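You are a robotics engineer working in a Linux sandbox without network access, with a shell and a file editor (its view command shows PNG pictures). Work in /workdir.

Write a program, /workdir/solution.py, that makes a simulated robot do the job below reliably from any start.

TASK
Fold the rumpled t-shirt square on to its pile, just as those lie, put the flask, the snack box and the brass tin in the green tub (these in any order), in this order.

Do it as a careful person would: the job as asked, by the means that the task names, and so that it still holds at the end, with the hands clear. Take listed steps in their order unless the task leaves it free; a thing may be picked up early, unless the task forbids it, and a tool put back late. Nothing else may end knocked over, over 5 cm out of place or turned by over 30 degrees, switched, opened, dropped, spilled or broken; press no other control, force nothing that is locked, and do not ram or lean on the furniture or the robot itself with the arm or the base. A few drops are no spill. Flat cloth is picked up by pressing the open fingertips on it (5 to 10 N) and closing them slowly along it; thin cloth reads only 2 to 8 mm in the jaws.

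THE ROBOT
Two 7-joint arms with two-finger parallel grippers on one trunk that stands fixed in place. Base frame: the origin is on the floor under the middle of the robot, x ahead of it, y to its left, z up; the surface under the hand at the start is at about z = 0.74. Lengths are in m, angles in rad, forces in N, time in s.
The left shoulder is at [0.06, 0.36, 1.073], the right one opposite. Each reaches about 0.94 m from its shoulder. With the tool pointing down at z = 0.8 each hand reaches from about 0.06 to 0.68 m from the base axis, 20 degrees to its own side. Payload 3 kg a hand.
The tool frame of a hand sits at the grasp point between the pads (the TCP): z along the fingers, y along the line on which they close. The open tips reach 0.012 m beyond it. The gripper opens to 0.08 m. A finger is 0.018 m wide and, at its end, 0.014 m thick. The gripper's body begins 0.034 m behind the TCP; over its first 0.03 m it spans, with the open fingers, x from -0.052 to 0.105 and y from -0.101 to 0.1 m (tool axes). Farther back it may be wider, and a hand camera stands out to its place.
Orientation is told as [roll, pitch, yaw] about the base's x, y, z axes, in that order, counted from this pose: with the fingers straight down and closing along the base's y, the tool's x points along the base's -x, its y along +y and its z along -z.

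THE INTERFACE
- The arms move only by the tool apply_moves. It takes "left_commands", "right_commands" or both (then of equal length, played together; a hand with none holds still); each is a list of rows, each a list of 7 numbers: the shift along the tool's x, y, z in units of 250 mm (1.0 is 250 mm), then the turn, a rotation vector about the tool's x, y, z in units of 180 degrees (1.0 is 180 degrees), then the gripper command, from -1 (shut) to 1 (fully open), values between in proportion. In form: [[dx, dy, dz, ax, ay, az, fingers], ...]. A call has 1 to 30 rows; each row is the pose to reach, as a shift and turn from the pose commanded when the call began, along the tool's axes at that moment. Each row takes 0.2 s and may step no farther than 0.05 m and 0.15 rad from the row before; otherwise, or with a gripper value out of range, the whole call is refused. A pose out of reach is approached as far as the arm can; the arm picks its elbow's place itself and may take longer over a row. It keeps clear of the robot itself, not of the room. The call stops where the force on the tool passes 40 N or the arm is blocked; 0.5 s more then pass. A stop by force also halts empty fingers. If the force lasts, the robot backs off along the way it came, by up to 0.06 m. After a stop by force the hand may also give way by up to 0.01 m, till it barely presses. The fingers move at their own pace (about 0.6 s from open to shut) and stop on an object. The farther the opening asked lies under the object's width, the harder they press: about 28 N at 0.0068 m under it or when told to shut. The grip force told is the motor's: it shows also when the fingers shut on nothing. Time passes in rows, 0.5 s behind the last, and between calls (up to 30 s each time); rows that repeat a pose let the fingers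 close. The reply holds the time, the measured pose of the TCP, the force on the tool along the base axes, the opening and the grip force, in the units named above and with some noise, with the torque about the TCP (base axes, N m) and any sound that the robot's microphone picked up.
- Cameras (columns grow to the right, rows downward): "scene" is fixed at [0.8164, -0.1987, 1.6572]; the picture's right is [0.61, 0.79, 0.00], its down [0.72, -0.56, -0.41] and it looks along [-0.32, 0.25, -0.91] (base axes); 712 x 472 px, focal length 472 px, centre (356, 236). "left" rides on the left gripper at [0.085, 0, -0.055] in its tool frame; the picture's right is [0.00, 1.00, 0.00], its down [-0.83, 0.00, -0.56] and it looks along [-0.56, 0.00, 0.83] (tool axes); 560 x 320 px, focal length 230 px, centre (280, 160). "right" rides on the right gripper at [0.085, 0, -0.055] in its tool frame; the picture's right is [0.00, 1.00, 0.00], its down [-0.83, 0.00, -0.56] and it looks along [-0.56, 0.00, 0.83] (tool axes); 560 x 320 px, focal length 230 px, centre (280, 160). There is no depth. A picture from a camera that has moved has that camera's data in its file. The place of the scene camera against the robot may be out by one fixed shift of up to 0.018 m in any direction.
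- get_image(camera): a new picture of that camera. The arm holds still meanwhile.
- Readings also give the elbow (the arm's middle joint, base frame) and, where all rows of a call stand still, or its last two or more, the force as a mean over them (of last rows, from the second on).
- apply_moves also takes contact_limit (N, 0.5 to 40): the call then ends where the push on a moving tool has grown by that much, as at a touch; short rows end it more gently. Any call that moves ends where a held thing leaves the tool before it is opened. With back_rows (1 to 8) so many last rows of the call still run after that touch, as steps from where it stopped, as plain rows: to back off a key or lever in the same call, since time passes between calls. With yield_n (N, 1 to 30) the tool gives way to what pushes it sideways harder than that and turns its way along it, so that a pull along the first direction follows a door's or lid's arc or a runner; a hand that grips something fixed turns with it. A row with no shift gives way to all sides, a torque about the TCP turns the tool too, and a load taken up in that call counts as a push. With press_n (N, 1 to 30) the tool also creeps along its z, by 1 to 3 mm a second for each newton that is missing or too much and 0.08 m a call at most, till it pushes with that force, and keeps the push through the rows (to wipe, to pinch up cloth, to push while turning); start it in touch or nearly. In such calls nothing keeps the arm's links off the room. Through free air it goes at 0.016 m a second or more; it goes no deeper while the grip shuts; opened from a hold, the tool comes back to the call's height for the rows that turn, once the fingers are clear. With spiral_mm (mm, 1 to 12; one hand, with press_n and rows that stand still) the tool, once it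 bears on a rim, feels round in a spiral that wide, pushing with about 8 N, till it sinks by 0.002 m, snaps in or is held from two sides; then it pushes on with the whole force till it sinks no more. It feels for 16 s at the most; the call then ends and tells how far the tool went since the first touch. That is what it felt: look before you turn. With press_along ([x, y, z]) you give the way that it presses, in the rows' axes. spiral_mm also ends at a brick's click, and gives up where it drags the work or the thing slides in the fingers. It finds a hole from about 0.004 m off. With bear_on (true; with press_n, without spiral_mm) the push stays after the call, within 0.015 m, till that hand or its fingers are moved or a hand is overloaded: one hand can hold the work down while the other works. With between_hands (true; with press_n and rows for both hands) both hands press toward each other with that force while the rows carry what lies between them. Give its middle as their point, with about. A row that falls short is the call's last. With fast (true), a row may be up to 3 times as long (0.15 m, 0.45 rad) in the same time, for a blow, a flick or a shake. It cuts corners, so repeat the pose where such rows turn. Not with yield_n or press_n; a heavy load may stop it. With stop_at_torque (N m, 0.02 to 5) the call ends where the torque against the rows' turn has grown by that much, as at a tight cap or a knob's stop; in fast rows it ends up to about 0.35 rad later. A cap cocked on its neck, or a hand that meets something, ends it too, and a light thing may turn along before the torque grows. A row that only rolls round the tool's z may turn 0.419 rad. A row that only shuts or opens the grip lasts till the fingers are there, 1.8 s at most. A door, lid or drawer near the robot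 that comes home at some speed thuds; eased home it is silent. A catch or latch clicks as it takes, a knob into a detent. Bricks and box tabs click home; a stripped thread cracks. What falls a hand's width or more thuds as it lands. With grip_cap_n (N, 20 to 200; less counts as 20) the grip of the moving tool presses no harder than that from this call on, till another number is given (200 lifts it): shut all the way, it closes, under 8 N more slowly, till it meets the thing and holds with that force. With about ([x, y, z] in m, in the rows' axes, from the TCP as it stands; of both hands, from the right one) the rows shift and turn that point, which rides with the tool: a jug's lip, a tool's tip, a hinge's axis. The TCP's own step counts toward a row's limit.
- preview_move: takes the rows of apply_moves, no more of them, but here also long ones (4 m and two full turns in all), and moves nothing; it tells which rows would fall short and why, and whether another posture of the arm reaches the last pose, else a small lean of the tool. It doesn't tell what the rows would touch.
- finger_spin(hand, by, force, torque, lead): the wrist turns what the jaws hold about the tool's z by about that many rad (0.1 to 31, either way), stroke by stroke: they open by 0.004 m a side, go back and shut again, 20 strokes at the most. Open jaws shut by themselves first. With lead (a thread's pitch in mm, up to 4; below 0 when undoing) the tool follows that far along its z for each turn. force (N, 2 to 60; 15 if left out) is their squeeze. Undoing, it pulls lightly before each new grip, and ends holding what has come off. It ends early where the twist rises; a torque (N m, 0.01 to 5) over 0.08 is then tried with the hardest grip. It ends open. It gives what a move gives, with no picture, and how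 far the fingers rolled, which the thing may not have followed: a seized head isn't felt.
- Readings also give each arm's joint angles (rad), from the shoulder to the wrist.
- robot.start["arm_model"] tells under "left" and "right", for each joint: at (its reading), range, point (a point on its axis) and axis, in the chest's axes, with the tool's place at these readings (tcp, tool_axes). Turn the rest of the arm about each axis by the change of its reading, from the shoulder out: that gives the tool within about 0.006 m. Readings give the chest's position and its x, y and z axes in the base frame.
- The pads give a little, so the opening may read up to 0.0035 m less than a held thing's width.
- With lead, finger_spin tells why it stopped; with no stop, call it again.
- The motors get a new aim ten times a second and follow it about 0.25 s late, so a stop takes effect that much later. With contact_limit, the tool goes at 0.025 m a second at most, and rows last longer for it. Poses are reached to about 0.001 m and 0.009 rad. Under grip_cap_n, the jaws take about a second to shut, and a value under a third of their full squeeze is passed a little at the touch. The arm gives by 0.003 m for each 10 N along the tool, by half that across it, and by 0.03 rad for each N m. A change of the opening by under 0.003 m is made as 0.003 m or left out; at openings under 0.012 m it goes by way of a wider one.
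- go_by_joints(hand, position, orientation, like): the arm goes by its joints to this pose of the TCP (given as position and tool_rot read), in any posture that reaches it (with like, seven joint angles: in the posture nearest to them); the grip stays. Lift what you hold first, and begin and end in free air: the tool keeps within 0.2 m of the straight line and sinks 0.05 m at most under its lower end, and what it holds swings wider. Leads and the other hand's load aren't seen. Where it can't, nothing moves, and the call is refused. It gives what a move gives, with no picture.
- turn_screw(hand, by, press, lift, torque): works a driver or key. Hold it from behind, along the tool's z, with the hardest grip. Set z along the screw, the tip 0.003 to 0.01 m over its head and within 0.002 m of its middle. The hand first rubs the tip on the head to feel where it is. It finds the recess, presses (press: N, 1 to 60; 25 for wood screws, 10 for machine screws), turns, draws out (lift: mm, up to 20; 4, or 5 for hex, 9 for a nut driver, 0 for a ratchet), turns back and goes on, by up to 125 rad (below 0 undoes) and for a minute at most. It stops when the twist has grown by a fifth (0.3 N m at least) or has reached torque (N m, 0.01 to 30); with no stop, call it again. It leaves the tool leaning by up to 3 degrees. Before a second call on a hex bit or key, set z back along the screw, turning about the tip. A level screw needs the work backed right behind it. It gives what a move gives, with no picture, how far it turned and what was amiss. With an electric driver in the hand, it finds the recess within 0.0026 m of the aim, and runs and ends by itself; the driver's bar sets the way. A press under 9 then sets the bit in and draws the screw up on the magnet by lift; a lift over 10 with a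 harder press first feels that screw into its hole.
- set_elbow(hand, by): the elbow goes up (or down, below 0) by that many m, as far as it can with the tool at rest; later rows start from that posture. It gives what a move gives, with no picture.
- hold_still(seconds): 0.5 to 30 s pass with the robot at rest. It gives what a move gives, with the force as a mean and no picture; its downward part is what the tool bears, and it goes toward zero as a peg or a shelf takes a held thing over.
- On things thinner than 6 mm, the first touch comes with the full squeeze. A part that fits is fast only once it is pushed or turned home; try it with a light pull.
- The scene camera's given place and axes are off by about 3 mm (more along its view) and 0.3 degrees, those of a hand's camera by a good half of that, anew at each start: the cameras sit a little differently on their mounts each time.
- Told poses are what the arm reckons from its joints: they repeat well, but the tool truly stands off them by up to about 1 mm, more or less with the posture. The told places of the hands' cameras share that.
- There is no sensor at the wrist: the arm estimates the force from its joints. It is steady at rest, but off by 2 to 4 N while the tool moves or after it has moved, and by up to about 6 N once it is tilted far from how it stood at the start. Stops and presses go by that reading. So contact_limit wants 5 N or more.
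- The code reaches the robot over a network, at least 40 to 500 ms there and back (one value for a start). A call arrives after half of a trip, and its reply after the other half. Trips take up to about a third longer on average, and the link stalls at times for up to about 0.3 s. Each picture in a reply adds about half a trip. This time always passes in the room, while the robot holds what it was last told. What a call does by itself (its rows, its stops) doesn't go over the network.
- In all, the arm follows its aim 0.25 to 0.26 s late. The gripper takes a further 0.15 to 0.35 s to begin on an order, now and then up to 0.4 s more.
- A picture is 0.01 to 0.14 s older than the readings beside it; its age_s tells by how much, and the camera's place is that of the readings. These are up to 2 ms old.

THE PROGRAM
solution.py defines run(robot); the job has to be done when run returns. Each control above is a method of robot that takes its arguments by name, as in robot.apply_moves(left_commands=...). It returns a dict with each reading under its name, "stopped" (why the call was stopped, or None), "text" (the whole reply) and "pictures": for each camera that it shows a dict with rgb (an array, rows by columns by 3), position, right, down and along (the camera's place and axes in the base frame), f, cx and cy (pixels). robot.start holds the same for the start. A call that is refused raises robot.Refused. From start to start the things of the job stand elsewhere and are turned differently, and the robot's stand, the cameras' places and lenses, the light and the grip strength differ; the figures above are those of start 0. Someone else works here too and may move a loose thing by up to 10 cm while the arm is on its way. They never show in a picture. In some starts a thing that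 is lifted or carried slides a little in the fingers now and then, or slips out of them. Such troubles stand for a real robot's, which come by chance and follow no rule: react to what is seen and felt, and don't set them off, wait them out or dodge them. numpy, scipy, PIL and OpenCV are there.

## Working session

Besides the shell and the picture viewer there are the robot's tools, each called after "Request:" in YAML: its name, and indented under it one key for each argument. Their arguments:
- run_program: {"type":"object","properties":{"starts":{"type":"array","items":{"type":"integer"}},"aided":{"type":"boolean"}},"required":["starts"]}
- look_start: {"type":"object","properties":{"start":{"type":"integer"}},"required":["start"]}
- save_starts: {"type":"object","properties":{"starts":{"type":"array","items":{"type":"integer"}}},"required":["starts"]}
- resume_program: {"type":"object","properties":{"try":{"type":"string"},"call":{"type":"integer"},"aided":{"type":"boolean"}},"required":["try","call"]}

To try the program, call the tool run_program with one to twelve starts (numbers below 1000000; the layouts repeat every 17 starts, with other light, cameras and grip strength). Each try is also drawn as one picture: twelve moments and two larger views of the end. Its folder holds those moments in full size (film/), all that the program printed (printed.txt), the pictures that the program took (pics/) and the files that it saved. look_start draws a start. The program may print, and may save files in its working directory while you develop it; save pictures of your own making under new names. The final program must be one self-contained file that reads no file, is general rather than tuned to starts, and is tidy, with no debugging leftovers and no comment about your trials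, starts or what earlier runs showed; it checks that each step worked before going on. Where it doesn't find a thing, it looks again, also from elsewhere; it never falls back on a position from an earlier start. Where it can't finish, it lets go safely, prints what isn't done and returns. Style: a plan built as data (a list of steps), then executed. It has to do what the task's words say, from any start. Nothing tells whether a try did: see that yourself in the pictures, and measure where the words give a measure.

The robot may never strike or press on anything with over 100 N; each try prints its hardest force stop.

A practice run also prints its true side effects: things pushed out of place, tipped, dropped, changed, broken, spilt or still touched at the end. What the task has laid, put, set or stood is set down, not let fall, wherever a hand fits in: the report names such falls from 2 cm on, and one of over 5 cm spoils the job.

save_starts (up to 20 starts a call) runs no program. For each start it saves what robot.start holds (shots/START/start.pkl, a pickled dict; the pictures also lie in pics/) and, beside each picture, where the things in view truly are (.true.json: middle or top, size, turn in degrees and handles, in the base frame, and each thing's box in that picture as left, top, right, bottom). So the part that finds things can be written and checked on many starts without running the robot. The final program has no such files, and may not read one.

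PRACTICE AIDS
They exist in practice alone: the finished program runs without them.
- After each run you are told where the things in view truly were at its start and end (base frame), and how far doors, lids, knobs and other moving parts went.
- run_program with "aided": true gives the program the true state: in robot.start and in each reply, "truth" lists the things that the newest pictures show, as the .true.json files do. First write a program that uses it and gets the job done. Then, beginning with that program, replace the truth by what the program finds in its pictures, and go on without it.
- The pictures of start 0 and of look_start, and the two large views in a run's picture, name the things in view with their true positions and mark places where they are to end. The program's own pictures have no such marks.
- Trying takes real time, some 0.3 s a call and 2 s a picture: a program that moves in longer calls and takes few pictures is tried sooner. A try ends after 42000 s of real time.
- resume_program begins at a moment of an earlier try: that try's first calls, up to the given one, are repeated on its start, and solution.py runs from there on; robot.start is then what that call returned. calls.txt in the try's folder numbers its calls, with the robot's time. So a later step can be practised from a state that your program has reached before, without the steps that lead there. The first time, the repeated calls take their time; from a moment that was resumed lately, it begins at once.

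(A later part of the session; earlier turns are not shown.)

```bash
cd /workdir; cat src/2_sight.py src/3_shirt.py
```

```text
# ---------------------------------------------------------------------------------------------
# Finding the table and the rigid things.
# ---------------------------------------------------------------------------------------------

COLOURS = {"yellow": (27, 60, 0.48), "green": (95, 160, 0.3), "red": (-12, 21, 0.52),
           "blue": (211, 240, 0.47), "table": (172, 228, 0.1)}
ROWS_ABOVE_FINGERS = 210
TABLE_SIZE = np.array([0.72, 1.40])

# patch: length and width of the coloured top; coloured: how far down the colour reaches
Kind = namedtuple("Kind", "colour patch coloured sides height")
KINDS = {"tub": Kind("green", (0.20, 0.17), 0.05, (0.20, 0.17), 0.05),
         "flask": Kind("blue", (0.034, 0.034), 0.02, (0.05, 0.05), 0.135),
         "snack box": Kind("red", (0.088, 0.053), 0.0, (0.088, 0.053), 0.036),
         "brass tin": Kind("yellow", (0.048, 0.047), 0.04, (0.054, 0.054), 0.044),
         "pile": Kind("yellow", (0.216, 0.178), 0.03, (0.229, 0.189), 0.042)}


def colour_mask(picture, colour):
    low, high, saturation = COLOURS[colour]
    smooth = cv2.GaussianBlur(np.ascontiguousarray(picture["rgb"]), (0, 0), 0.7)
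    hsv = cv2.cvtColor(smooth, cv2.COLOR_RGB2HSV_FULL)
    hue = (hsv[..., 0] * (360 / 256) - low) % 360
    return (hue <= high - low) & (hsv[..., 1] > 255 * saturation) & (hsv[..., 2] > 14)


def on_plane(picture, pixels, z):
    """Where the pixels' rays meet a level plane."""
    across = (pixels[:, :1] + 0.5 - picture["cx"]) / picture["f"]
    below = (pixels[:, 1:] + 0.5 - picture["cy"]) / picture["f"]
    rays = across * picture["right"] + below * picture["down"] + np.array(picture["along"])
    eye = np.array(picture["position"])
    return eye[:2] + rays[:, :2] * (z - eye[2]) / np.minimum(rays[:, 2:], -1e-3)


def in_picture(picture, xy, z):
    """Column and row at which the points show."""
    rays = np.concatenate([xy, np.full(xy.shape[:-1] + (1,), z)], axis=-1) - picture["position"]
    scale = picture["f"] / np.maximum(rays @ picture["along"], 1e-3)
    return (picture["cx"] - 0.5 + scale * (rays @ picture["right"]),
            picture["cy"] - 0.5 + scale * (rays @ picture["down"]))


def whole_blobs(picture, colour, rows=ROWS_ABOVE_FINGERS):
    """Outlines of the patches of a colour that the picture's edges do not cut."""
    mask = colour_mask(picture, colour)[:rows].astype(np.uint8)
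    mask = cv2.morphologyEx(mask, cv2.MORPH_OPEN, np.ones((3, 3), np.uint8))
    mask = cv2.morphologyEx(mask, cv2.MORPH_CLOSE, np.ones((3, 3), np.uint8))
    outlines = cv2.findContours(mask, cv2.RETR_EXTERNAL, cv2.CHAIN_APPROX_NONE)[0]
    return [outline[:, 0] for outline in outlines if len(outline) > 16 and outline.min() > 0
            and (outline[:, 0].max(axis=0) < np.array(mask.shape[::-1]) - 1).all()]


def top_face(picture, outline, top, depth):
    """The least rectangle round the top of an upright thing whose outline includes its sides."""
    eye = np.array(picture["position"])
    angles = np.arange(720) * np.pi / 360
    reach = ((on_plane(picture, outline, top) - eye[:2]) @ unit(angles)).max(axis=0)
    reach = np.where(reach > 0, reach, reach * (1 + depth / (eye[2] - top))).reshape(4, -1)
    sides = reach[:2] + reach[2:]
    k = np.argmin(sides.prod(axis=0))
    shift = (reach[:2, k] - reach[2:, k]) / 2
    centre = eye[:2] + shift[0] * unit(angles[k]) + shift[1] * unit(angles[k] + QUARTER)
    heading = angles[k] + QUARTER * (sides[1, k] > sides[0, k])
    return Box(centre, wrap(heading, np.pi), np.sort(sides[:, k])[::-1])


def find_thing(pictures, name, floor=TABLE, rows=ROWS_ABOVE_FINGERS):
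    """The best match for a rigid thing in the pictures, or None."""
    kind, matches = KINDS[name], []
    top = floor + kind.height
    for picture in pictures:
        eye = np.array(picture["position"])
        for outline in whole_blobs(picture, kind.colour, rows):
            box = top_face(picture, outline, top, kind.coloured)
            error = np.abs(box.sides / kind.patch - 1).max()
            slant = length(box.centre - eye[:2]) / (eye[2] - top)
            if name == "pile":
                area = cv2.contourArea(on_plane(picture, outline, top).astype(np.float32))
                error += 3 * max(0, 0.92 - area / box.sides.prod())
            if error < (0.2 if name == "pile" else 0.45) and slant < 1.5:
                matches.append((error + 0.3 * slant, len(matches), box._replace(sides=kind.sides)))
    return min(matches)[2] if matches else None


class Map:
    """The table as seen from straight above, put together from pictures."""

    def __init__(self, pictures, low, high, cell, z=TABLE + 0.003):
        self.low, self.cell = np.array(low, float), cell
        self.shape = tuple(np.round((np.array(high) - low) / cell).astype(int))
        self.points = self.low + cell * np.stack(np.indices(self.shape), axis=-1)
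        self.seen = np.zeros(self.shape, bool)
        self.views = []
        nearest = np.full(self.shape, np.inf)
        for picture in pictures:
            u, v = in_picture(picture, self.points, z)
            distance = length(self.points - picture["position"][:2])
            better = (distance < nearest) & (v > 0) & (v < ROWS_ABOVE_FINGERS) \
                & (u > 0) & (u < picture["rgb"].shape[1] - 1)
            nearest[better] = distance[better]
            self.seen |= better
            self.views.append((picture, u.astype(np.float32), v.astype(np.float32), better))

    def layer(self, values_of):
        layer = np.zeros(self.shape, np.float32)
        for picture, u, v, where in self.views:
            layer[where] = cv2.remap(values_of(picture).astype(np.float32), u, v, cv2.INTER_LINEAR)[where]
        return layer

    def coloured(self, colour):
        return self.layer(lambda picture: colour_mask(picture, colour)) > 0.5

    def cells(self, xy):
        return (np.asarray(xy) - self.low) / self.cell

    def sample(self, layer, xy):
        return ndimage.map_coordinates(layer.astype(np.float32), self.cells(xy).T, order=1)

    def filled(self, polygon):
        image = np.zeros(self.shape, np.uint8)
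        if len(polygon) > 2:
            corners = np.round(16 * self.cells(polygon)[:, ::-1]).astype(np.int32)
            cv2.fillPoly(image, [corners], 1, shift=4)
        return image.view(bool)


def find_table(pictures):
    """The table's low and high corner, from its near and left edges."""
    plan = Map(pictures, (0.1, -1.2), (0.8, 0.8), 0.005, TABLE)
    top = ndimage.binary_opening(plan.coloured("table"), iterations=3)
    labels, count = ndimage.label(top)
    if not count:
        return None
    top = labels == np.argmax(np.bincount(labels[top]))
    near = np.percentile(top.argmax(axis=0)[top.any(axis=0)], 30)
    left = top.shape[1] - 1 - np.percentile(top[:, ::-1].argmax(axis=1)[top.any(axis=1)], 40)
    near, left = plan.low + plan.cell * np.array([near, left])
    return np.array([near, left - TABLE_SIZE[1]]), np.array([near + TABLE_SIZE[0], left])


# ---------------------------------------------------------------------------------------------
# Seeing the shirt. Its pattern is given as (across, down) from the middle of the neck's edge.
# ---------------------------------------------------------------------------------------------

def both_halves(half):
    return np.vstack([half, np.array(half)[::-1] * [-1, 1]])


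HALF_WIDTH, LENGTH = 0.156, 0.41
CREASE = 0.212
SIDE_FOLD = 0.093
FLAT = both_halves([[0, 0], [0.048, -0.01], [HALF_WIDTH, 0.04], [HALF_WIDTH, LENGTH]])
DOUBLED = both_halves([[0, 0], [0.048, -0.01], [0.1, 0.014], [HALF_WIDTH, 0.014], [HALF_WIDTH, CREASE]])
ROOM_FOR_SLEEVES = both_halves([[0.13, 0.02], [0.27, 0.05], [0.22, 0.19]])
FRONT_SEAM = np.c_[0.058 * np.sin(np.linspace(-1.25, 1.25, 31)),
                   0.076 * np.cos(np.linspace(-1.25, 1.25, 31)) ** 0.9 - 0.022]
SEAM_CONTRAST = 0.025


class Lie(namedtuple("Lie", "neck heading")):
    """Where the pattern lies. The heading points from the neck to the hem."""

    def place(self, points):
        return self.neck + spun(points, self.heading - QUARTER)


def brightness(picture):
    rgb = picture["rgb"].astype(np.float32)
    return np.log(cv2.GaussianBlur(rgb[..., 0] + rgb[..., 1], (0, 0), 0.6) + 1)


class Sight:
    """What the cameras show of the shirt on the table."""

    def __init__(self, pictures, low, high, leave_out):
        plan = Map(pictures, low, high, 0.004)
        points = plan.points[self.largest(plan, leave_out)]
        if len(points):
            low, high = np.maximum(low, points.min(axis=0) - 0.1), np.minimum(high, points.max(axis=0) + 0.1)
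        self.plan = Map(pictures, low, high, 0.002)
        self.cloth = self.largest(self.plan, leave_out)
        self.points = self.plan.points[self.cloth]
        self.area = len(self.points) * self.plan.cell ** 2
        self.whole = self.area > 0.012 and not (ndimage.binary_dilation(self.cloth) & ~self.plan.seen).any()

    @staticmethod
    def largest(plan, leave_out):
        cloth = plan.coloured("yellow")
        for polygon in leave_out:
            cloth &= ~plan.filled(polygon)
        cloth = np.pad(ndimage.binary_opening(cloth), 1, mode="edge")
        labels, count = ndimage.label(ndimage.binary_closing(cloth)[1:-1, 1:-1])
        if not count:
            return labels > 0
        return ndimage.binary_fill_holes(labels == np.argmax(np.bincount(labels[labels > 0])))

    def outline(self):
        found = cv2.findContours(self.cloth.astype(np.uint8), cv2.RETR_EXTERNAL, cv2.CHAIN_APPROX_NONE)[0]
        return self.plan.low + self.plan.cell * max(found, key=len)[:, 0, ::-1]

    def extent(self):
        """The least rectangle round the cloth."""
        centre, sides, degrees = cv2.minAreaRect(self.outline().astype(np.float32))
        return Box(np.array(centre), np.radians(degrees), sides)

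    def match(self, lie, body):
        """How well the cloth agrees with the body of the pattern, however the sleeves lie."""
        wanted = self.plan.filled(lie.place(body))
        stray = self.cloth & ~wanted & ~self.plan.filled(lie.place(ROOM_FOR_SLEEVES))
        cells = 1.015 * cv2.contourArea(body.astype(np.float32)) / self.plan.cell ** 2
        return np.count_nonzero(wanted & self.cloth) / (cells + np.count_nonzero(stray))

    def fit(self, body):
        """The lie in which the body matches the cloth best, and that match."""
        def lie_of(values):
            return Lie(values[:2] - body[:, 1].max() / 2 * unit(values[2]), values[2])

        def rated(values):
            return self.match(lie_of(values), body), values

        steps = np.vstack([np.diag([1, 1, 5]), -np.diag([1, 1, 5])])
        fits = [rated(np.r_[self.points.mean(axis=0), heading]) for heading in np.arange(16) * np.pi / 8]
        for keep, size in ((8, 0.016), (6, 0.008), (4, 0.004), (2, 0.002), (1, 0.001)):
            fits = sorted(fits, key=lambda entry: -entry[0])[:keep]
            for k, _ in itertools.product(range(keep), range(5)):
                trials = [rated(fits[k][1] + size * step) for step in steps]
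                fits[k] = max([fits[k]] + trials, key=lambda entry: entry[0])
        return lie_of(fits[0][1]), fits[0][0]

    def foothold(self, target, closing, across=0.016, strict=0.0):
        """The point nearest to the target at which both fingertips stand on the cloth.

        Shifts along the line on which the fingers close count `strict` times more.
        """
        corners = Box(np.zeros(2), closing, (0.044, across)).rim() / self.plan.cell
        kernel = cv2.fillPoly(np.zeros((41, 41), np.uint8), [np.int32(np.round(corners[:, ::-1] + 20))], 1)
        room = self.plan.points[cv2.erode(self.cloth.astype(np.uint8), kernel, borderValue=0) > 0]
        if not len(room):
            raise Trouble("no cloth to pinch")
        return room[np.argmin(length(room - target) + strict * np.abs((room - target) @ unit(closing)))]

    def tips(self, bluntest=np.pi):
        """Corners that stick out of the outline, the sharpest first, with their directions."""
        hull = cv2.convexHull(self.outline().astype(np.float32))[:, 0].astype(float)
        rated = []
        for point in hull:
            around = self.points[length(self.points - point) < 0.07]
            angle = 2 * len(around) * (self.plan.cell / 0.07) ** 2
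            rated.append((angle, point, bearing(point - around.mean(axis=0))))
        tips = []
        for angle, point, direction in sorted(rated, key=lambda entry: entry[0]):
            if angle < bluntest and all(length(point - other) > 0.05 for other, _ in tips):
                tips.append((point, direction))
        return tips

    def hem(self):
        """The corners at the ends of the straight edge that has a seam all along it, or None."""
        outline = ndimage.gaussian_filter1d(self.outline(), 3, axis=0, mode="wrap")
        inward = spun(np.roll(outline, -4, axis=0) - np.roll(outline, 4, axis=0), QUARTER)
        inward /= np.maximum(length(inward), 1e-9)[:, None]
        inward *= np.sign(self.plan.sample(self.cloth, outline + 0.008 * inward).mean() - 0.5)
        shade = self.plan.layer(brightness)
        shades = np.array([self.plan.sample(shade, outline + depth * inward) for depth in np.arange(2, 21) / 1000])
        shades = ndimage.uniform_filter1d(shades, 15, axis=1, mode="wrap")
        seam = (np.minimum(shades[:-8], shades[8:]) - shades[4:-4]).max(axis=0) > SEAM_CONTRAST
        best, corners = 0.45, None
        for first, last in itertools.permutations([np.argmin(length(outline - tip)) for tip, _ in self.tips(2.5)], 2):
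            stretch = np.arange(first, last + len(outline) * (last < first)) % len(outline)
            chord = outline[last] - outline[first]
            bulge = np.abs((outline[stretch] - outline[first]) @ unit(bearing(chord) + QUARTER)).max(initial=0)
            score = seam[stretch].sum() / max(1, len(stretch)) - 5 * abs(length(chord) - 1.96 * HALF_WIDTH) - 5 * bulge
            if score > best:
                best, corners = score, outline[[first, last]]
        return corners


def find_collar(picture, lie, z, search=0.027):
    """Look for the deep seam of the collar's front: its contrast, and the neck's place by it."""
    shade = np.where(colour_mask(picture, "yellow"), brightness(picture), np.nan)
    normals = spun(np.gradient(FRONT_SEAM, axis=0), QUARTER)
    normals *= 0.004 / length(normals)[:, None]
    offsets = np.arange(-search, search + 1e-6, 0.0015)
    necks = lie.neck + np.array(list(itertools.product(offsets, offsets)))
    best = (0.0, lie.neck)
    for turn, stretch in itertools.product(np.linspace(-0.3, 0.3, 5), (0.8, 0.87, 0.94, 1.0)):
        lines = np.stack([FRONT_SEAM, FRONT_SEAM + normals, FRONT_SEAM - normals]) * [stretch, 1]
        u, v = in_picture(picture, Lie(necks[:, None, None], lie.heading + turn).place(lines), z)
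        values = ndimage.map_coordinates(shade, [v, u], order=1, cval=np.nan)
        contrast = np.nan_to_num(np.minimum(values[:, 1], values[:, 2]) - values[:, 0], nan=-0.03)
        score = np.clip(contrast, -0.03, 0.08).mean(axis=1)
        if score.max() > best[0]:
            best = (score.max(), necks[score.argmax()])
    return best


def lowest_tip(pictures, top):
    """The lowest point of the cloth that hangs from a point, by its outlines in several pictures."""
    masks = [ndimage.binary_opening(colour_mask(picture, "yellow")) for picture in pictures]
    xy = top[:2] + np.array(list(itertools.product(np.arange(-0.15, 0.15, 0.003), repeat=2)))
    for z in top[2] - np.arange(0.56, 0.2, -0.002):
        inside = xy
        for picture, mask in zip(pictures, masks):
            u, v = in_picture(picture, inside, z)
            inside = inside[ndimage.map_coordinates(mask, [v, u], order=0)]
        if len(inside):
            middle = inside[np.argmin(length(inside - np.median(inside, axis=0)))]
            return np.r_[inside[length(inside - middle) < 0.02].mean(axis=0), z]
    return None
```

```bash
cd /workdir; cat src/4_things.py
```

```text
# ---------------------------------------------------------------------------------------------
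# Handling the rigid things.
# ---------------------------------------------------------------------------------------------

# height: of the TCP over the thing's foot; width: between the pads; opening: on the way in
Grasp = namedtuple("Grasp", "height width opening")
GRASPS = {"tub": Grasp(0.028, 0.004, 0.04), "flask": Grasp(0.108, 0.05, 0.08),
          "snack box": Grasp(0.026, 0.053, 0.08), "brass tin": Grasp(0.028, 0.054, 0.08)}
TUB_FLOOR = TABLE + 0.005
PLACES_IN_TUB = {"snack box": (-0.033, 0.024), "brass tin": (0.03, -0.042), "flask": (0.05, 0.035)}
SURVEY = {"right": [(x, -0.5) for x in (0.38, 0.52, 0.66, 0.80)],
          "left": [(x, 0.08) for x in (0.38, 0.52, 0.66, 0.80)]}
SMALL_THINGS = ("flask", "snack box", "brass tin")
PILE_STAND = -0.13


class Bench:
    """The table with the rigid things on it."""

    def __init__(self, rig):
        self.rig = rig
        self.low = self.high = None
        self.things, self.homes, self.floors = {}, {}, {}
        self.overview, self.shirt = [], None
        self.chance = np.random.default_rng(0)

    def note(self, name, box, floor=TABLE):
        self.things[name], self.floors[name] = box, floor
        self.rig.obstacles[name] = (box, floor + KINDS[name].height)

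    def all_but(self, *names):
        """The other things on the table, the shirt included, with the heights of their tops."""
        shapes = dict(self.rig.obstacles, **({"shirt": (self.shirt, TABLE + 0.075)} if self.shirt else {}))
        return [(name, *shape) for name, shape in shapes.items() if name not in names]

    def look_over(self, shift=0.0):
        return [picture for hand, spots in SURVEY.items()
                for picture in self.rig.look_down(np.array(spots) + [0, shift], 0.5, [hand])]

    def survey(self):
        pictures = self.overview
        for shift in (0.0, 0.12, -0.12):
            pictures += self.look_over(shift)
            table = find_table(pictures)
            found = {name: find_thing(pictures, name) for name in KINDS}
            missing = [name for name, box in found.items() if box is None] + ["table"] * (table is None)
            if not missing:
                break
        else:
            raise Trouble("could not find: " + ", ".join(missing))
        self.low, self.high = table
        self.rig.wall = self.high[0] + 0.02
        for name, box in found.items():
            self.note(name, box)
        self.face_pile()

    def face_pile(self):
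        """Let the pile's heading point to the end at which its collars lie."""
        pile, top = self.see("pile"), TABLE + KINDS["pile"].height
        picture, = self.rig.look_down([pile.centre], 0.42)
        headings = pile.heading + np.array([0, np.pi])
        contrasts = [find_collar(picture, Lie(pile.centre + 0.1 * unit(heading), heading + np.pi), top)[0]
                     for heading in headings]
        self.note("pile", pile._replace(heading=wrap(headings[np.argmax(contrasts)])))

    def see(self, name):
        """Look at a thing from right above; if it is not there, all round that place."""
        floor, (last, heading, _) = self.floors[name], self.things[name]
        height = floor - TABLE + KINDS[name].height + (0.36 if name in ("tub", "pile") else 0.28)
        for _ in range(3):
            box = find_thing(self.rig.look_down([last], height, period=QUARTER), name, floor)
            if box is None:
                ring = last + np.array([[-0.14, 0], [0, 0], [0.14, 0]])
                box = find_thing(self.rig.look_down(ring, 0.5), name, floor)
            if box is None:
                box = find_thing(self.look_over(), name, floor)
            if box is None:
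                raise Trouble(f"the {name} is not to be seen")
            box = box._replace(heading=heading + wrap(box.heading - heading, np.pi))
            self.note(name, box, floor)
            if length(box.centre - last) < 0.03:
                break
            last = box.centre
        return box

    def busy_areas(self):
        """Where the shirt is worked on, and where the pile is slid along."""
        far = max(0.88, self.low[0] + 0.53)
        x, y = self.things["pile"].centre
        return [Box(np.array([(self.low[0] + far) / 2, 0.02]), 0.0, (far - self.low[0], 0.64)),
                Box(np.array([x, (y + PILE_STAND) / 2 - 0.06]), 0.0, (0.29, PILE_STAND - y + 0.34))]

    def room_at(self, name, heading, centres, areas, ignore=()):
        """How much room a thing would have at each of the centres."""
        rim = Box(np.zeros(2), heading, KINDS[name].sides).rim()
        rims = centres[:, None] + np.vstack([rim, rim / 2, [0, 0]])
        room = np.min([area.gap(rims).min(axis=1) for area in areas], axis=0, initial=1.0)
        room -= 0.05 * (name == "flask")
        for other, box, _ in self.all_but(name, *ignore):
            spare = 0.07 if "flask" in (name, other) else 0.035
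            room = np.minimum(room, box.gap(rims).min(axis=1) - spare)
        return room

    def free_spots(self, name, areas, ignore=(), both_hands=False):
        """Places on the table for a thing, the best first."""
        axes = [np.arange(low, high, 0.015) for low, high in zip(self.low, self.high)]
        centres = np.array(list(itertools.product(*axes)))
        spans = np.array([length(centres - arm.shoulder[:2]) for arm in self.rig.arms.values()])
        span = (spans.max(axis=0) if both_hands else spans.min(axis=0)) - 0.07 * (name == "tub")
        effort = 0.3 * span if both_hands else 0.03 * length(centres - self.things[name].centre)
        spots = []
        first = self.homes.get(name, self.things[name]).heading
        for heading in first + wrap(np.array([0, QUARTER]) - first, np.pi) if name == "tub" else (first,):
            half = Box(np.zeros(2), heading, KINDS[name].sides).rim().max(axis=0)
            inset = half - 0.015 if name == "tub" else np.full(2, 0.05)
            fits = ((centres > self.low + inset) & (centres < self.high - inset - [0.05, 0])).all(axis=1)
            fits &= (span > 0.33) & (span < 0.85)
            room = self.room_at(name, heading, centres, areas, ignore)
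            cost = effort + 0.9 * np.maximum(0, span - 0.76) - np.minimum(room, 0.05)
            spots += [(cost[k], Box(centres[k], heading, KINDS[name].sides))
                      for k in np.flatnonzero(fits & (room > -0.03))]
        kept = []
        for _, box in sorted(spots, key=lambda spot: spot[0]):
            if len(kept) < 8 and all(length(box.centre - other.centre) > 0.06 for other in kept):
                kept.append(box)
        return kept

    def holds(self, name, hand):
        """Ways of gripping a thing: the place of the TCP from its middle, and the yaw."""
        box = self.things[name]
        if name == "tub":
            walls = [(box.heading + k * QUARTER, box.sides[k % 2] / 2 - 0.004) for k in range(4)]
            return [(out * unit(angle), yaw, 5 * (out - 0.08)) for angle, out in walls
                    for yaw in usable_yaws(hand, angle + QUARTER, np.pi)]
        yaws = usable_yaws(hand, box.heading, np.pi) if name == "snack box" else usable_yaws(hand, 0.0, 0.49)
        return [(np.zeros(2), yaw, 0.0) for yaw in yaws]

    def carry_heights(self, name, line):
        """How high the thing's foot has to be along a line, to pass over what is in the way."""
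        radius = length(KINDS[name].sides) / 2 + 0.025
        heights = np.full(len(line), TABLE + 0.025)
        for _, box, top in self.all_but(name):
            heights = np.maximum(heights, np.where(box.gap(line) < radius, top + 0.025, 0))
        return ndimage.maximum_filter1d(heights, 3, mode="nearest")

    def plan_carry(self, name, goal, floor, misses):
        """The best way of taking a thing to a goal. After misses, other ways get a chance."""
        box, grasp = self.things[name], GRASPS[name]
        in_tub = floor != TABLE
        period = 2 * np.pi if name == "tub" else np.pi if in_tub and name != "flask" else QUARTER
        share = np.linspace(0, 1, 2 + int(length(goal.centre - box.centre) / 0.04))
        line = box.centre + share[:, None] * (goal.centre - box.centre)
        heights = self.carry_heights(name, line) + grasp.height
        low, set_down = self.floors[name] + grasp.height, floor + grasp.height
        leans = ((0.0, 0.25, 0.5) if name == "tub" else (0.0, 0.15, -0.15) if in_tub and name != "flask"
                 else (0.0, 0.25, -0.2, 0.5, 0.75))
        hover = KINDS[name].height - grasp.height + 0.095
        choices = []
        for hand in HANDS:
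            shoulder = self.rig.arms[hand].shoulder[:2]
            if max(length(xy - shoulder) for xy in (box.centre, goal.centre)) > 0.97:
                continue
            options = []
            for (offset, yaw, cost), lean in itertools.product(self.holds(name, hand), leans):
                start = box.heading if name in ("tub", "snack box") else yaw
                turns = wrap(goal.heading - start, period) + period * np.arange(-2, 3)
                clear = 0.025 * lean * (name == "tub")
                for turn in turns[np.abs(turns) < 2.4]:
                    path = np.array([way(xy + spun(offset, part * turn), z + clear, yaw + part * turn,
                                         -lean * unit(yaw + part * turn), 0.0)
                                     for xy, z, part in zip(line, heights, share)])
                    take, put = path[0].copy(), path[-1].copy()
                    take[[2, 6]], put[2] = (low + clear, grasp.opening), set_down + clear
                    over, near, off = take.copy(), put.copy(), put.copy()
                    over[:3] -= hover * axes_of(take)[:, 2]
                    off[:3] -= hover * axes_of(put)[:, 2]
                    near[2] += 0.025
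                    off[6] = grasp.width + 0.014
                    options.append(Option([over[None], take[None], np.vstack([path, near]), put[None], off[None]],
                                          cost + 2.5 * abs(lean) + 0.3 * abs(turn) + min(misses, 3) * self.chance.random()))
            choices.append(self.rig.choose({hand: options}, (name, "tub") if in_tub else (name,)))
        return min(choices, key=lambda choice: choice.cost, default=Choice({}, {}, np.inf))

    def aim_again(self, name, hand, legs):
        """From right over a small thing, look once more and mend the legs. False if it has moved."""
        floor, planned = self.floors[name], self.things[name]
        box = find_thing([self.rig.picture(hand)], name, floor)
        if box is None:
            return False
        self.note(name, box, floor)
        turn = wrap(box.heading - planned.heading, np.pi) * (name == "snack box")
        if length(box.centre - planned.centre) > 0.015 or abs(turn) > 0.2:
            return False
        for pose in (legs[0][0], legs[1][0], legs[2][0]):
            pose[:2] += box.centre - planned.centre
            pose[3] += turn
        return self.rig.move({hand: legs[0]})

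    def carry(self, name, choice, floor):
        """Take a thing up and set it down. Tells whether it stayed in the hand all the way."""
        rig, grasp = self.rig, GRASPS[name]
        (hand, legs), = choice.legs.items()
        rig.begin(choice)
        if name != "tub" and not self.aim_again(name, hand, legs):
            return False
        held = rig.play(choice, 1, contact_limit=10)
        if held:
            rig.move({hand: [rig.changed(hand, opening=0.0)]}, grip_cap_n=20 if name == "snack box" else 200)
            held = abs(rig.width(hand) - grasp.width) < (0.0033 if name == "tub" else 0.007)
        if not held:
            rig.move({hand: [rig.changed(hand, opening=grasp.opening), legs[0][0]]}, grip_cap_n=200)
            return False
        box, take, set_down = self.things[name], legs[1][0], legs[3][0][2] - 0.002
        self.homes.setdefault(name, box)
        arrived = rig.play(choice, 2, step=0.03)
        turn = rig.aim[hand][3] - take[3]
        box = Box(rig.aim[hand][:2] + spun(box.centre - take[:2], turn), box.heading + turn, box.sides)
        if not arrived:
            set_down, floor = set_down + TABLE - floor, TABLE
        if rig.width(hand) > grasp.width / 3:
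            rig.move({hand: [rig.changed(hand, (0, 0, set_down - rig.aim[hand][2]))]}, contact_limit=6)
        else:
            arrived = False
        opened = rig.changed(hand, opening=legs[4][0][6])
        rig.move({hand: [opened]})
        rig.move({hand: [np.r_[opened[:3] + legs[4][0][:3] - legs[3][0][:3], opened[3:]]]}, grip_cap_n=200)
        self.note(name, box, floor)
        return arrived

    def bring(self, name, goals_of, floor=TABLE, tolerance=0.03):
        """Bring a thing to the first of its goals that can be reached, and see that it is there."""
        self.see(name)
        for misses in range(8):
            goal, choice = self.first_carry(name, goals_of(), floor, misses)
            if choice.cost > TOO_COSTLY * 0.7:
                goal, choice = self.first_carry(name, self.free_spots(name, [], both_hands=True), TABLE, misses)
                if choice.cost > TOO_COSTLY:
                    raise Trouble(f"no safe way to carry the {name}")
                self.carry(name, choice, TABLE)
                self.see(name)
                continue
            arrived = self.carry(name, choice, floor)
            if length(self.see(name).centre - goal.centre) < tolerance and arrived:
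                return
        raise Trouble(f"the {name} did not get to its place")

    def first_carry(self, name, goals, floor, misses):
        """The first goal that a carry reaches with ease; else the one that it reaches best."""
        best = (None, Choice({}, {}, np.inf))
        for goal in goals:
            choice = self.plan_carry(name, goal, floor, misses)
            if choice.cost < best[1].cost:
                best = (goal, choice)
            if choice.cost < TOO_COSTLY / 2:
                break
        return best

    def clear_room(self):
        """Set the tub and the small things aside, out of the way of the shirt and the pile."""
        areas = self.busy_areas()
        for_tub = [self.things["tub"]] + self.free_spots("tub", areas, SMALL_THINGS)[:1]
        kept_clear = areas + [box._replace(sides=np.add(box.sides, 0.07)) for box in for_tub]
        waiting = [name for name in SMALL_THINGS if self.room_at(
            name, self.things[name].heading, self.things[name].centre[None], kept_clear)[0] < 0.01] + ["tub"]
        for name in waiting * 2:
            if name not in waiting:
                continue
            try:
                if name == "tub":
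                    self.bring(name, lambda: self.free_spots("tub", areas))
                else:
                    self.bring(name, lambda: self.free_spots(name, kept_clear))
                waiting.remove(name)
            except Trouble as trouble:
                print(trouble)
        if waiting:
            raise Trouble("still in the way: " + ", ".join(waiting))

    def put_tub_back(self):
        home = self.homes.get("tub")
        if home is None:
            return
        if self.shirt and self.shirt.gap(home.rim()).min() < 0:
            raise Trouble("the shirt lies where the tub stood")
        self.bring("tub", lambda: [home], tolerance=0.015)

    def put_in_tub(self, name):
        def goals():
            tub = self.see("tub")
            return [Box(tub.centre + spun(PLACES_IN_TUB[name], tub.heading), tub.heading + QUARTER, KINDS[name].sides)]

        self.bring(name, goals, TUB_FLOOR)

    def fetch_pile(self):
        """Slide the pile to where both hands reach it."""
        self.homes["pile"] = self.see("pile")
        self.slide_pile(np.array([self.homes["pile"].centre[0], PILE_STAND]), 0.035)

    def put_pile_back(self):
        if "pile" in self.homes:
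            self.slide_pile(self.homes["pile"].centre, 0.025)

    def slide_pile(self, goal, tolerance):
        """Push the pile over the table with the two open fingertips of one hand."""
        pile = self.things["pile"]
        for _ in range(6):
            if length(goal - pile.centre) < tolerance:
                return
            shift, choice = self.plan_push(pile, goal)
            self.rig.begin(choice)
            if self.rig.play(choice, 1, contact_limit=10) and self.rig.play(choice, 2, step=0.007):
                self.note("pile", pile._replace(centre=pile.centre + shift), self.floors["pile"])
                self.rig.play(choice, 3, step=0.02)
                self.rig.play(choice, 4)
            pile = self.see("pile")
        raise Trouble("the pile did not get to its place")

    def plan_push(self, pile, goal):
        """A square push on the side of the pile that faces away from the goal, and its shift."""
        error = goal - pile.centre
        side = int(np.round(wrap(bearing(error) - pile.heading) / QUARTER))
        normal = pile.heading + side * QUARTER
        course = unit(normal + np.clip(wrap(bearing(error) - normal), -0.07, 0.07))
        start = pile.centre - course * (pile.sides[side % 2] / 2 + 0.008)
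        shift, back = course * (error @ course), -0.025 * course
        turn = np.clip(wrap(self.homes["pile"].heading - pile.heading), -0.15, 0.15)
        xy = start + np.array([back, back, 0.02 * course, shift, shift + back, shift + back])
        heights, turns = np.array([0.08, 0.009, 0.009, 0.009, 0.016, 0.08]), np.repeat([turn / 2, turn], 3)
        choices = []
        for hand in HANDS:
            options = []
            for yaw, lean in itertools.product(usable_yaws(hand, normal, np.pi), (0.25, 0.12, 0.02, 0.4)):
                ways = tips_at(xy, heights, yaw + turns, lean * unit(normal + turns).T, WIDE_OPEN)
                camera_over_pile = np.cos(yaw - normal) < 0 and self.floors["pile"] > TABLE
                options.append(Option([ways[:1], ways[1:2], ways[2:3], ways[3:4], ways[4:]],
                                      8 * abs(lean - 0.25) + 4 * camera_over_pile))
            choices.append(self.rig.choose({hand: options}, ("pile",)))
        return shift, min(choices, key=lambda choice: choice.cost)
```

```bash
cd /workdir; cat dev/hook.py dev/k_all.py dev/k_v.py dev/both.sh dev/fake.py
```

```text
# ======================= development only =======================
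import pickle as _pickle, time as _time, os as _os
def LOG(*a):
    with open('log.txt','a') as f: print(*a,file=f)
class Proxy:
    def __init__(s,robot):
        s.r=robot; s.start=robot.start; s.Refused=robot.Refused; s.n=0; s.calls=0; s.t0=_time.time(); s.truth={t['name']:t for t in robot.start.get('truth') or []}
    def __getattr__(s,name):
        def call(**kw):
            import sys
            fr=sys._getframe(1); names=[]
            while fr and len(names)<4:
                n=fr.f_code.co_name
                if n not in('move','play','picture','run','<dictcomp>','<listcomp>','<module>'): names.append(n)
                fr=fr.f_back
            s.calls+=1
            try: r=getattr(s.r,name)(**kw)
            except s.Refused as e: LOG(s.calls,'REFUSED',name,names,e); s.calls-=1; raise
            for t in r.get('truth') or []: s.truth[t['name']]=t
            if name=='get_image':
                s.n+=1; c=kw['camera']; _pickle.dump((r['pictures'][c],list(s.truth.values())),open(f'p{s.n:03d}.pkl','wb')); LOG(s.calls,f'PIC p{s.n:03d}',c,'<'.join(names[:3])); return r
            ex=[l[:90] for l in r['text'].split('\n') if not l.startswith(('left_','right_','chest','time:','stops so far')) and 'joints allow' not in l and l.strip()]
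            hs=[h for h in HANDS if h+'_commands' in kw or kw.get('hand')==h]
            LOG(s.calls,f"t={r['time']:.1f}/{_time.time()-s.t0:.0f}",'<'.join(names[:2]),'J' if name=='go_by_joints' else len(kw.get('left_commands') or kw.get('right_commands') or []),*[f"|{h[0]} {' '.join('%.3f'%v for v in r[h+'_position'])} F{' '.join('%.0f'%v for v in r[h+'_wrist_force'][:2])} {r[h+'_wrist_force'][2]:.1f} w{r[h+'_width']*1000:.1f} g{r[h+'_finger_force']:.0f}" for h in hs],*(['!!',ex] if ex or r['stopped'] else []))
            _pickle.dump({k:v for k,v in r.items() if k not in('pictures','text')},open('readings.pk','ab'))
            return r
        return call
def variant():
    for k in range(100):
        try: _os.close(_os.open(f'/tmp/var/{k}',_os.O_CREAT|_os.O_EXCL)); LOG('VARIANT',k); open(f'VARIANT_{k}','w'); return k
        except FileExistsError: pass
_begin=Rig.begin
def _logged_begin(self,choice):
    LOG('  choice %.1f'%choice.cost,{h:np.round(l[0][0][3:6],2).tolist() for h,l in choice.legs.items()}); _begin(self,choice)
Rig.begin=_logged_begin
def face_down(robot):
    t=robot.truth['yellow t-shirt']; c=np.array(t['own_corners'])[:,:2]; d=(c[0]+c[1]-c[2]-c[3]); v=c[3]-c.mean(0); return d[0]*v[1]-d[1]*v[0]>0
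def tlog(robot,tag):
    t=robot.truth.get('yellow t-shirt'); LOG('##',tag,t and ' '.join('(%.3f %.3f %.3f)'%tuple(q) for q in t['own_corners']+[t['neck']]),t and t['top_z'])
from kin import *
import kin,io,contextlib
for n in map(int,sys.argv[1:]):
    r=Kin(n); t=time.time(); rig=Rig(r); bench=Bench(rig); sh=Shirt(rig,bench); o=io.StringIO()
    with contextlib.redirect_stdout(o):
      try:
        bench.survey(); sh.find(); bench.clear_room(); o.truncate(0); o.seek(0); near=bench.low[0]; t0=r.t
        sh.look(); sh.hang_and_spread(); e=max(.39,near+.045)-.02
        def see(c): r.cloth=c; bench.shirt=Box(np.vstack(c).mean(0),0,(.4,.4)); sh.look()
        see([np.array([[e,.22],[e+.28,.1],[e+.17,-.1],[e+.22,-.22],[e,-.24]])]); print(sh.spread_by_hem(np.array([[e,.22],[e+.28,.1]])))
        see([np.array([[e,.14],[e+.32,.14],[e+.32,-.17],[e,-.17]])]); print(sh.spread_by_hem(np.array([[e+.32,.14],[e+.32,-.17]])))
        H=[[HALF_WIDTH, LENGTH], [-HALF_WIDTH, LENGTH]]
        for neck,h in(([e+.41,-.02],np.pi),([max(.76,near+.42)-.39,-.02],0)):
            see(flat(neck,h)); L=sh.sight.fit(FLAT)[0]; print('| flip',sh.spread_by_hem(L.place(H),True)); see(flat(neck,h)); print(sh.double(L))
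        bench.shirt=Box(np.array([.58,.12]),0,(.5,.22)); r.cloth=[]; bench.fetch_pile(); p=bench.things['pile']
        for sg in(1,-1):
            bench.note('pile',p); see(doubled([max(.56,near+.2),PILE_STAND+.25-sg*CREASE/2],sg*QUARTER)); print('|')
            try: sh.fold_onto_pile()
            except Trouble as e: print('TROUBLE')
        r.cloth=[]; bench.shirt=None; bench.note('pile',p,TABLE+.001); bench.put_pile_back()
      except Trouble as e: print('TROUBLE',e)
    print(n,'near %.2f'%near,' '.join(o.getvalue().replace('spread_by_','').replace('fold_onto_','').replace('True','').replace('hang_and_spread','hang').replace('slide_pile','P').split()),'t=%.0f cpu %.0f'%(r.t-t0,time.time()-t))
from kin import *
import kin,io,contextlib
n=int(sys.argv[1]); what=sys.argv[2]
r=Kin(n); rig=Rig(r); bench=Bench(rig); sh=Shirt(rig,bench)
with contextlib.redirect_stdout(io.StringIO()): bench.survey(); sh.find(); bench.clear_room()
print('L',n,{k:b.centre.round(2).tolist() for k,b in bench.things.items()}); near=bench.low[0]; e=max(.39,near+.045)-.02
def see(c): r.cloth=c; bench.shirt=Box(np.vstack(c).mean(0),0,(.4,.4)); sh.look()
_c=Rig.choose; ON=[0]
def ch(s,o,*a):
    c=_c(s,o,*a)
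    if ON[0] and c.cost>1.5 and len(list(c.legs.values())[0][0])!=1 or ON[0] and len(list(c.legs.values())[0])>3 and c.cost>1.5: explain(s,c)
    return c
Rig.choose=ch; H=[[HALF_WIDTH, LENGTH], [-HALF_WIDTH, LENGTH]]; ON[0]=1
if 'h' in what: sh.look(); sh.hang_and_spread()
if 'e' in what: see([np.array([[e,.22],[e+.28,.1],[e+.17,-.1],[e+.22,-.22],[e,-.24]])]); print(sh.spread_by_hem(np.array([[e,.22],[e+.28,.1]])))
if 'f' in what: see(flat([e+.41,-.02],np.pi)); L=sh.sight.fit(FLAT)[0]; print('| flip',sh.spread_by_hem(L.place(H),True))
if 'p' in what:
    ON[0]=0; bench.shirt=Box(np.array([.58,.12]),0,(.5,.22)); r.cloth=[]; bench.fetch_pile(); p=bench.things['pile']; ON[0]=1
    for sg in(1,-1):
        bench.note('pile',p); see(doubled([max(.56,near+.2),PILE_STAND+.25-sg*CREASE/2],sg*QUARTER)); print('|',sg)
        try: sh.fold_onto_pile()
        except Trouble as e: print('TROUBLE')
#!/bin/bash
cd /workdir; cat src/[0-9]*.py > dev/sol.py; cd dev; export OMP_NUM_THREADS=1 OPENBLAS_NUM_THREADS=1
(timeout 570 python3 -u $1 0 1 2 3 4 5 6 7 8 > /tmp/a.txt 2>&1 & timeout 570 python3 -u $1 9 10 11 12 13 14 15 16 > /tmp/b.txt 2>&1; wait); cat /tmp/a.txt /tmp/b.txt | cut -c1-${2:-330}
import pickle,numpy as np,sys
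sys.path.insert(0,'/workdir/dev')
from sol import *
class Fake:
    class Refused(Exception): pass
    def __init__(s,n=0): s.start=pickle.load(open(f'/workdir/shots/{n}/start.pkl','rb'))
```

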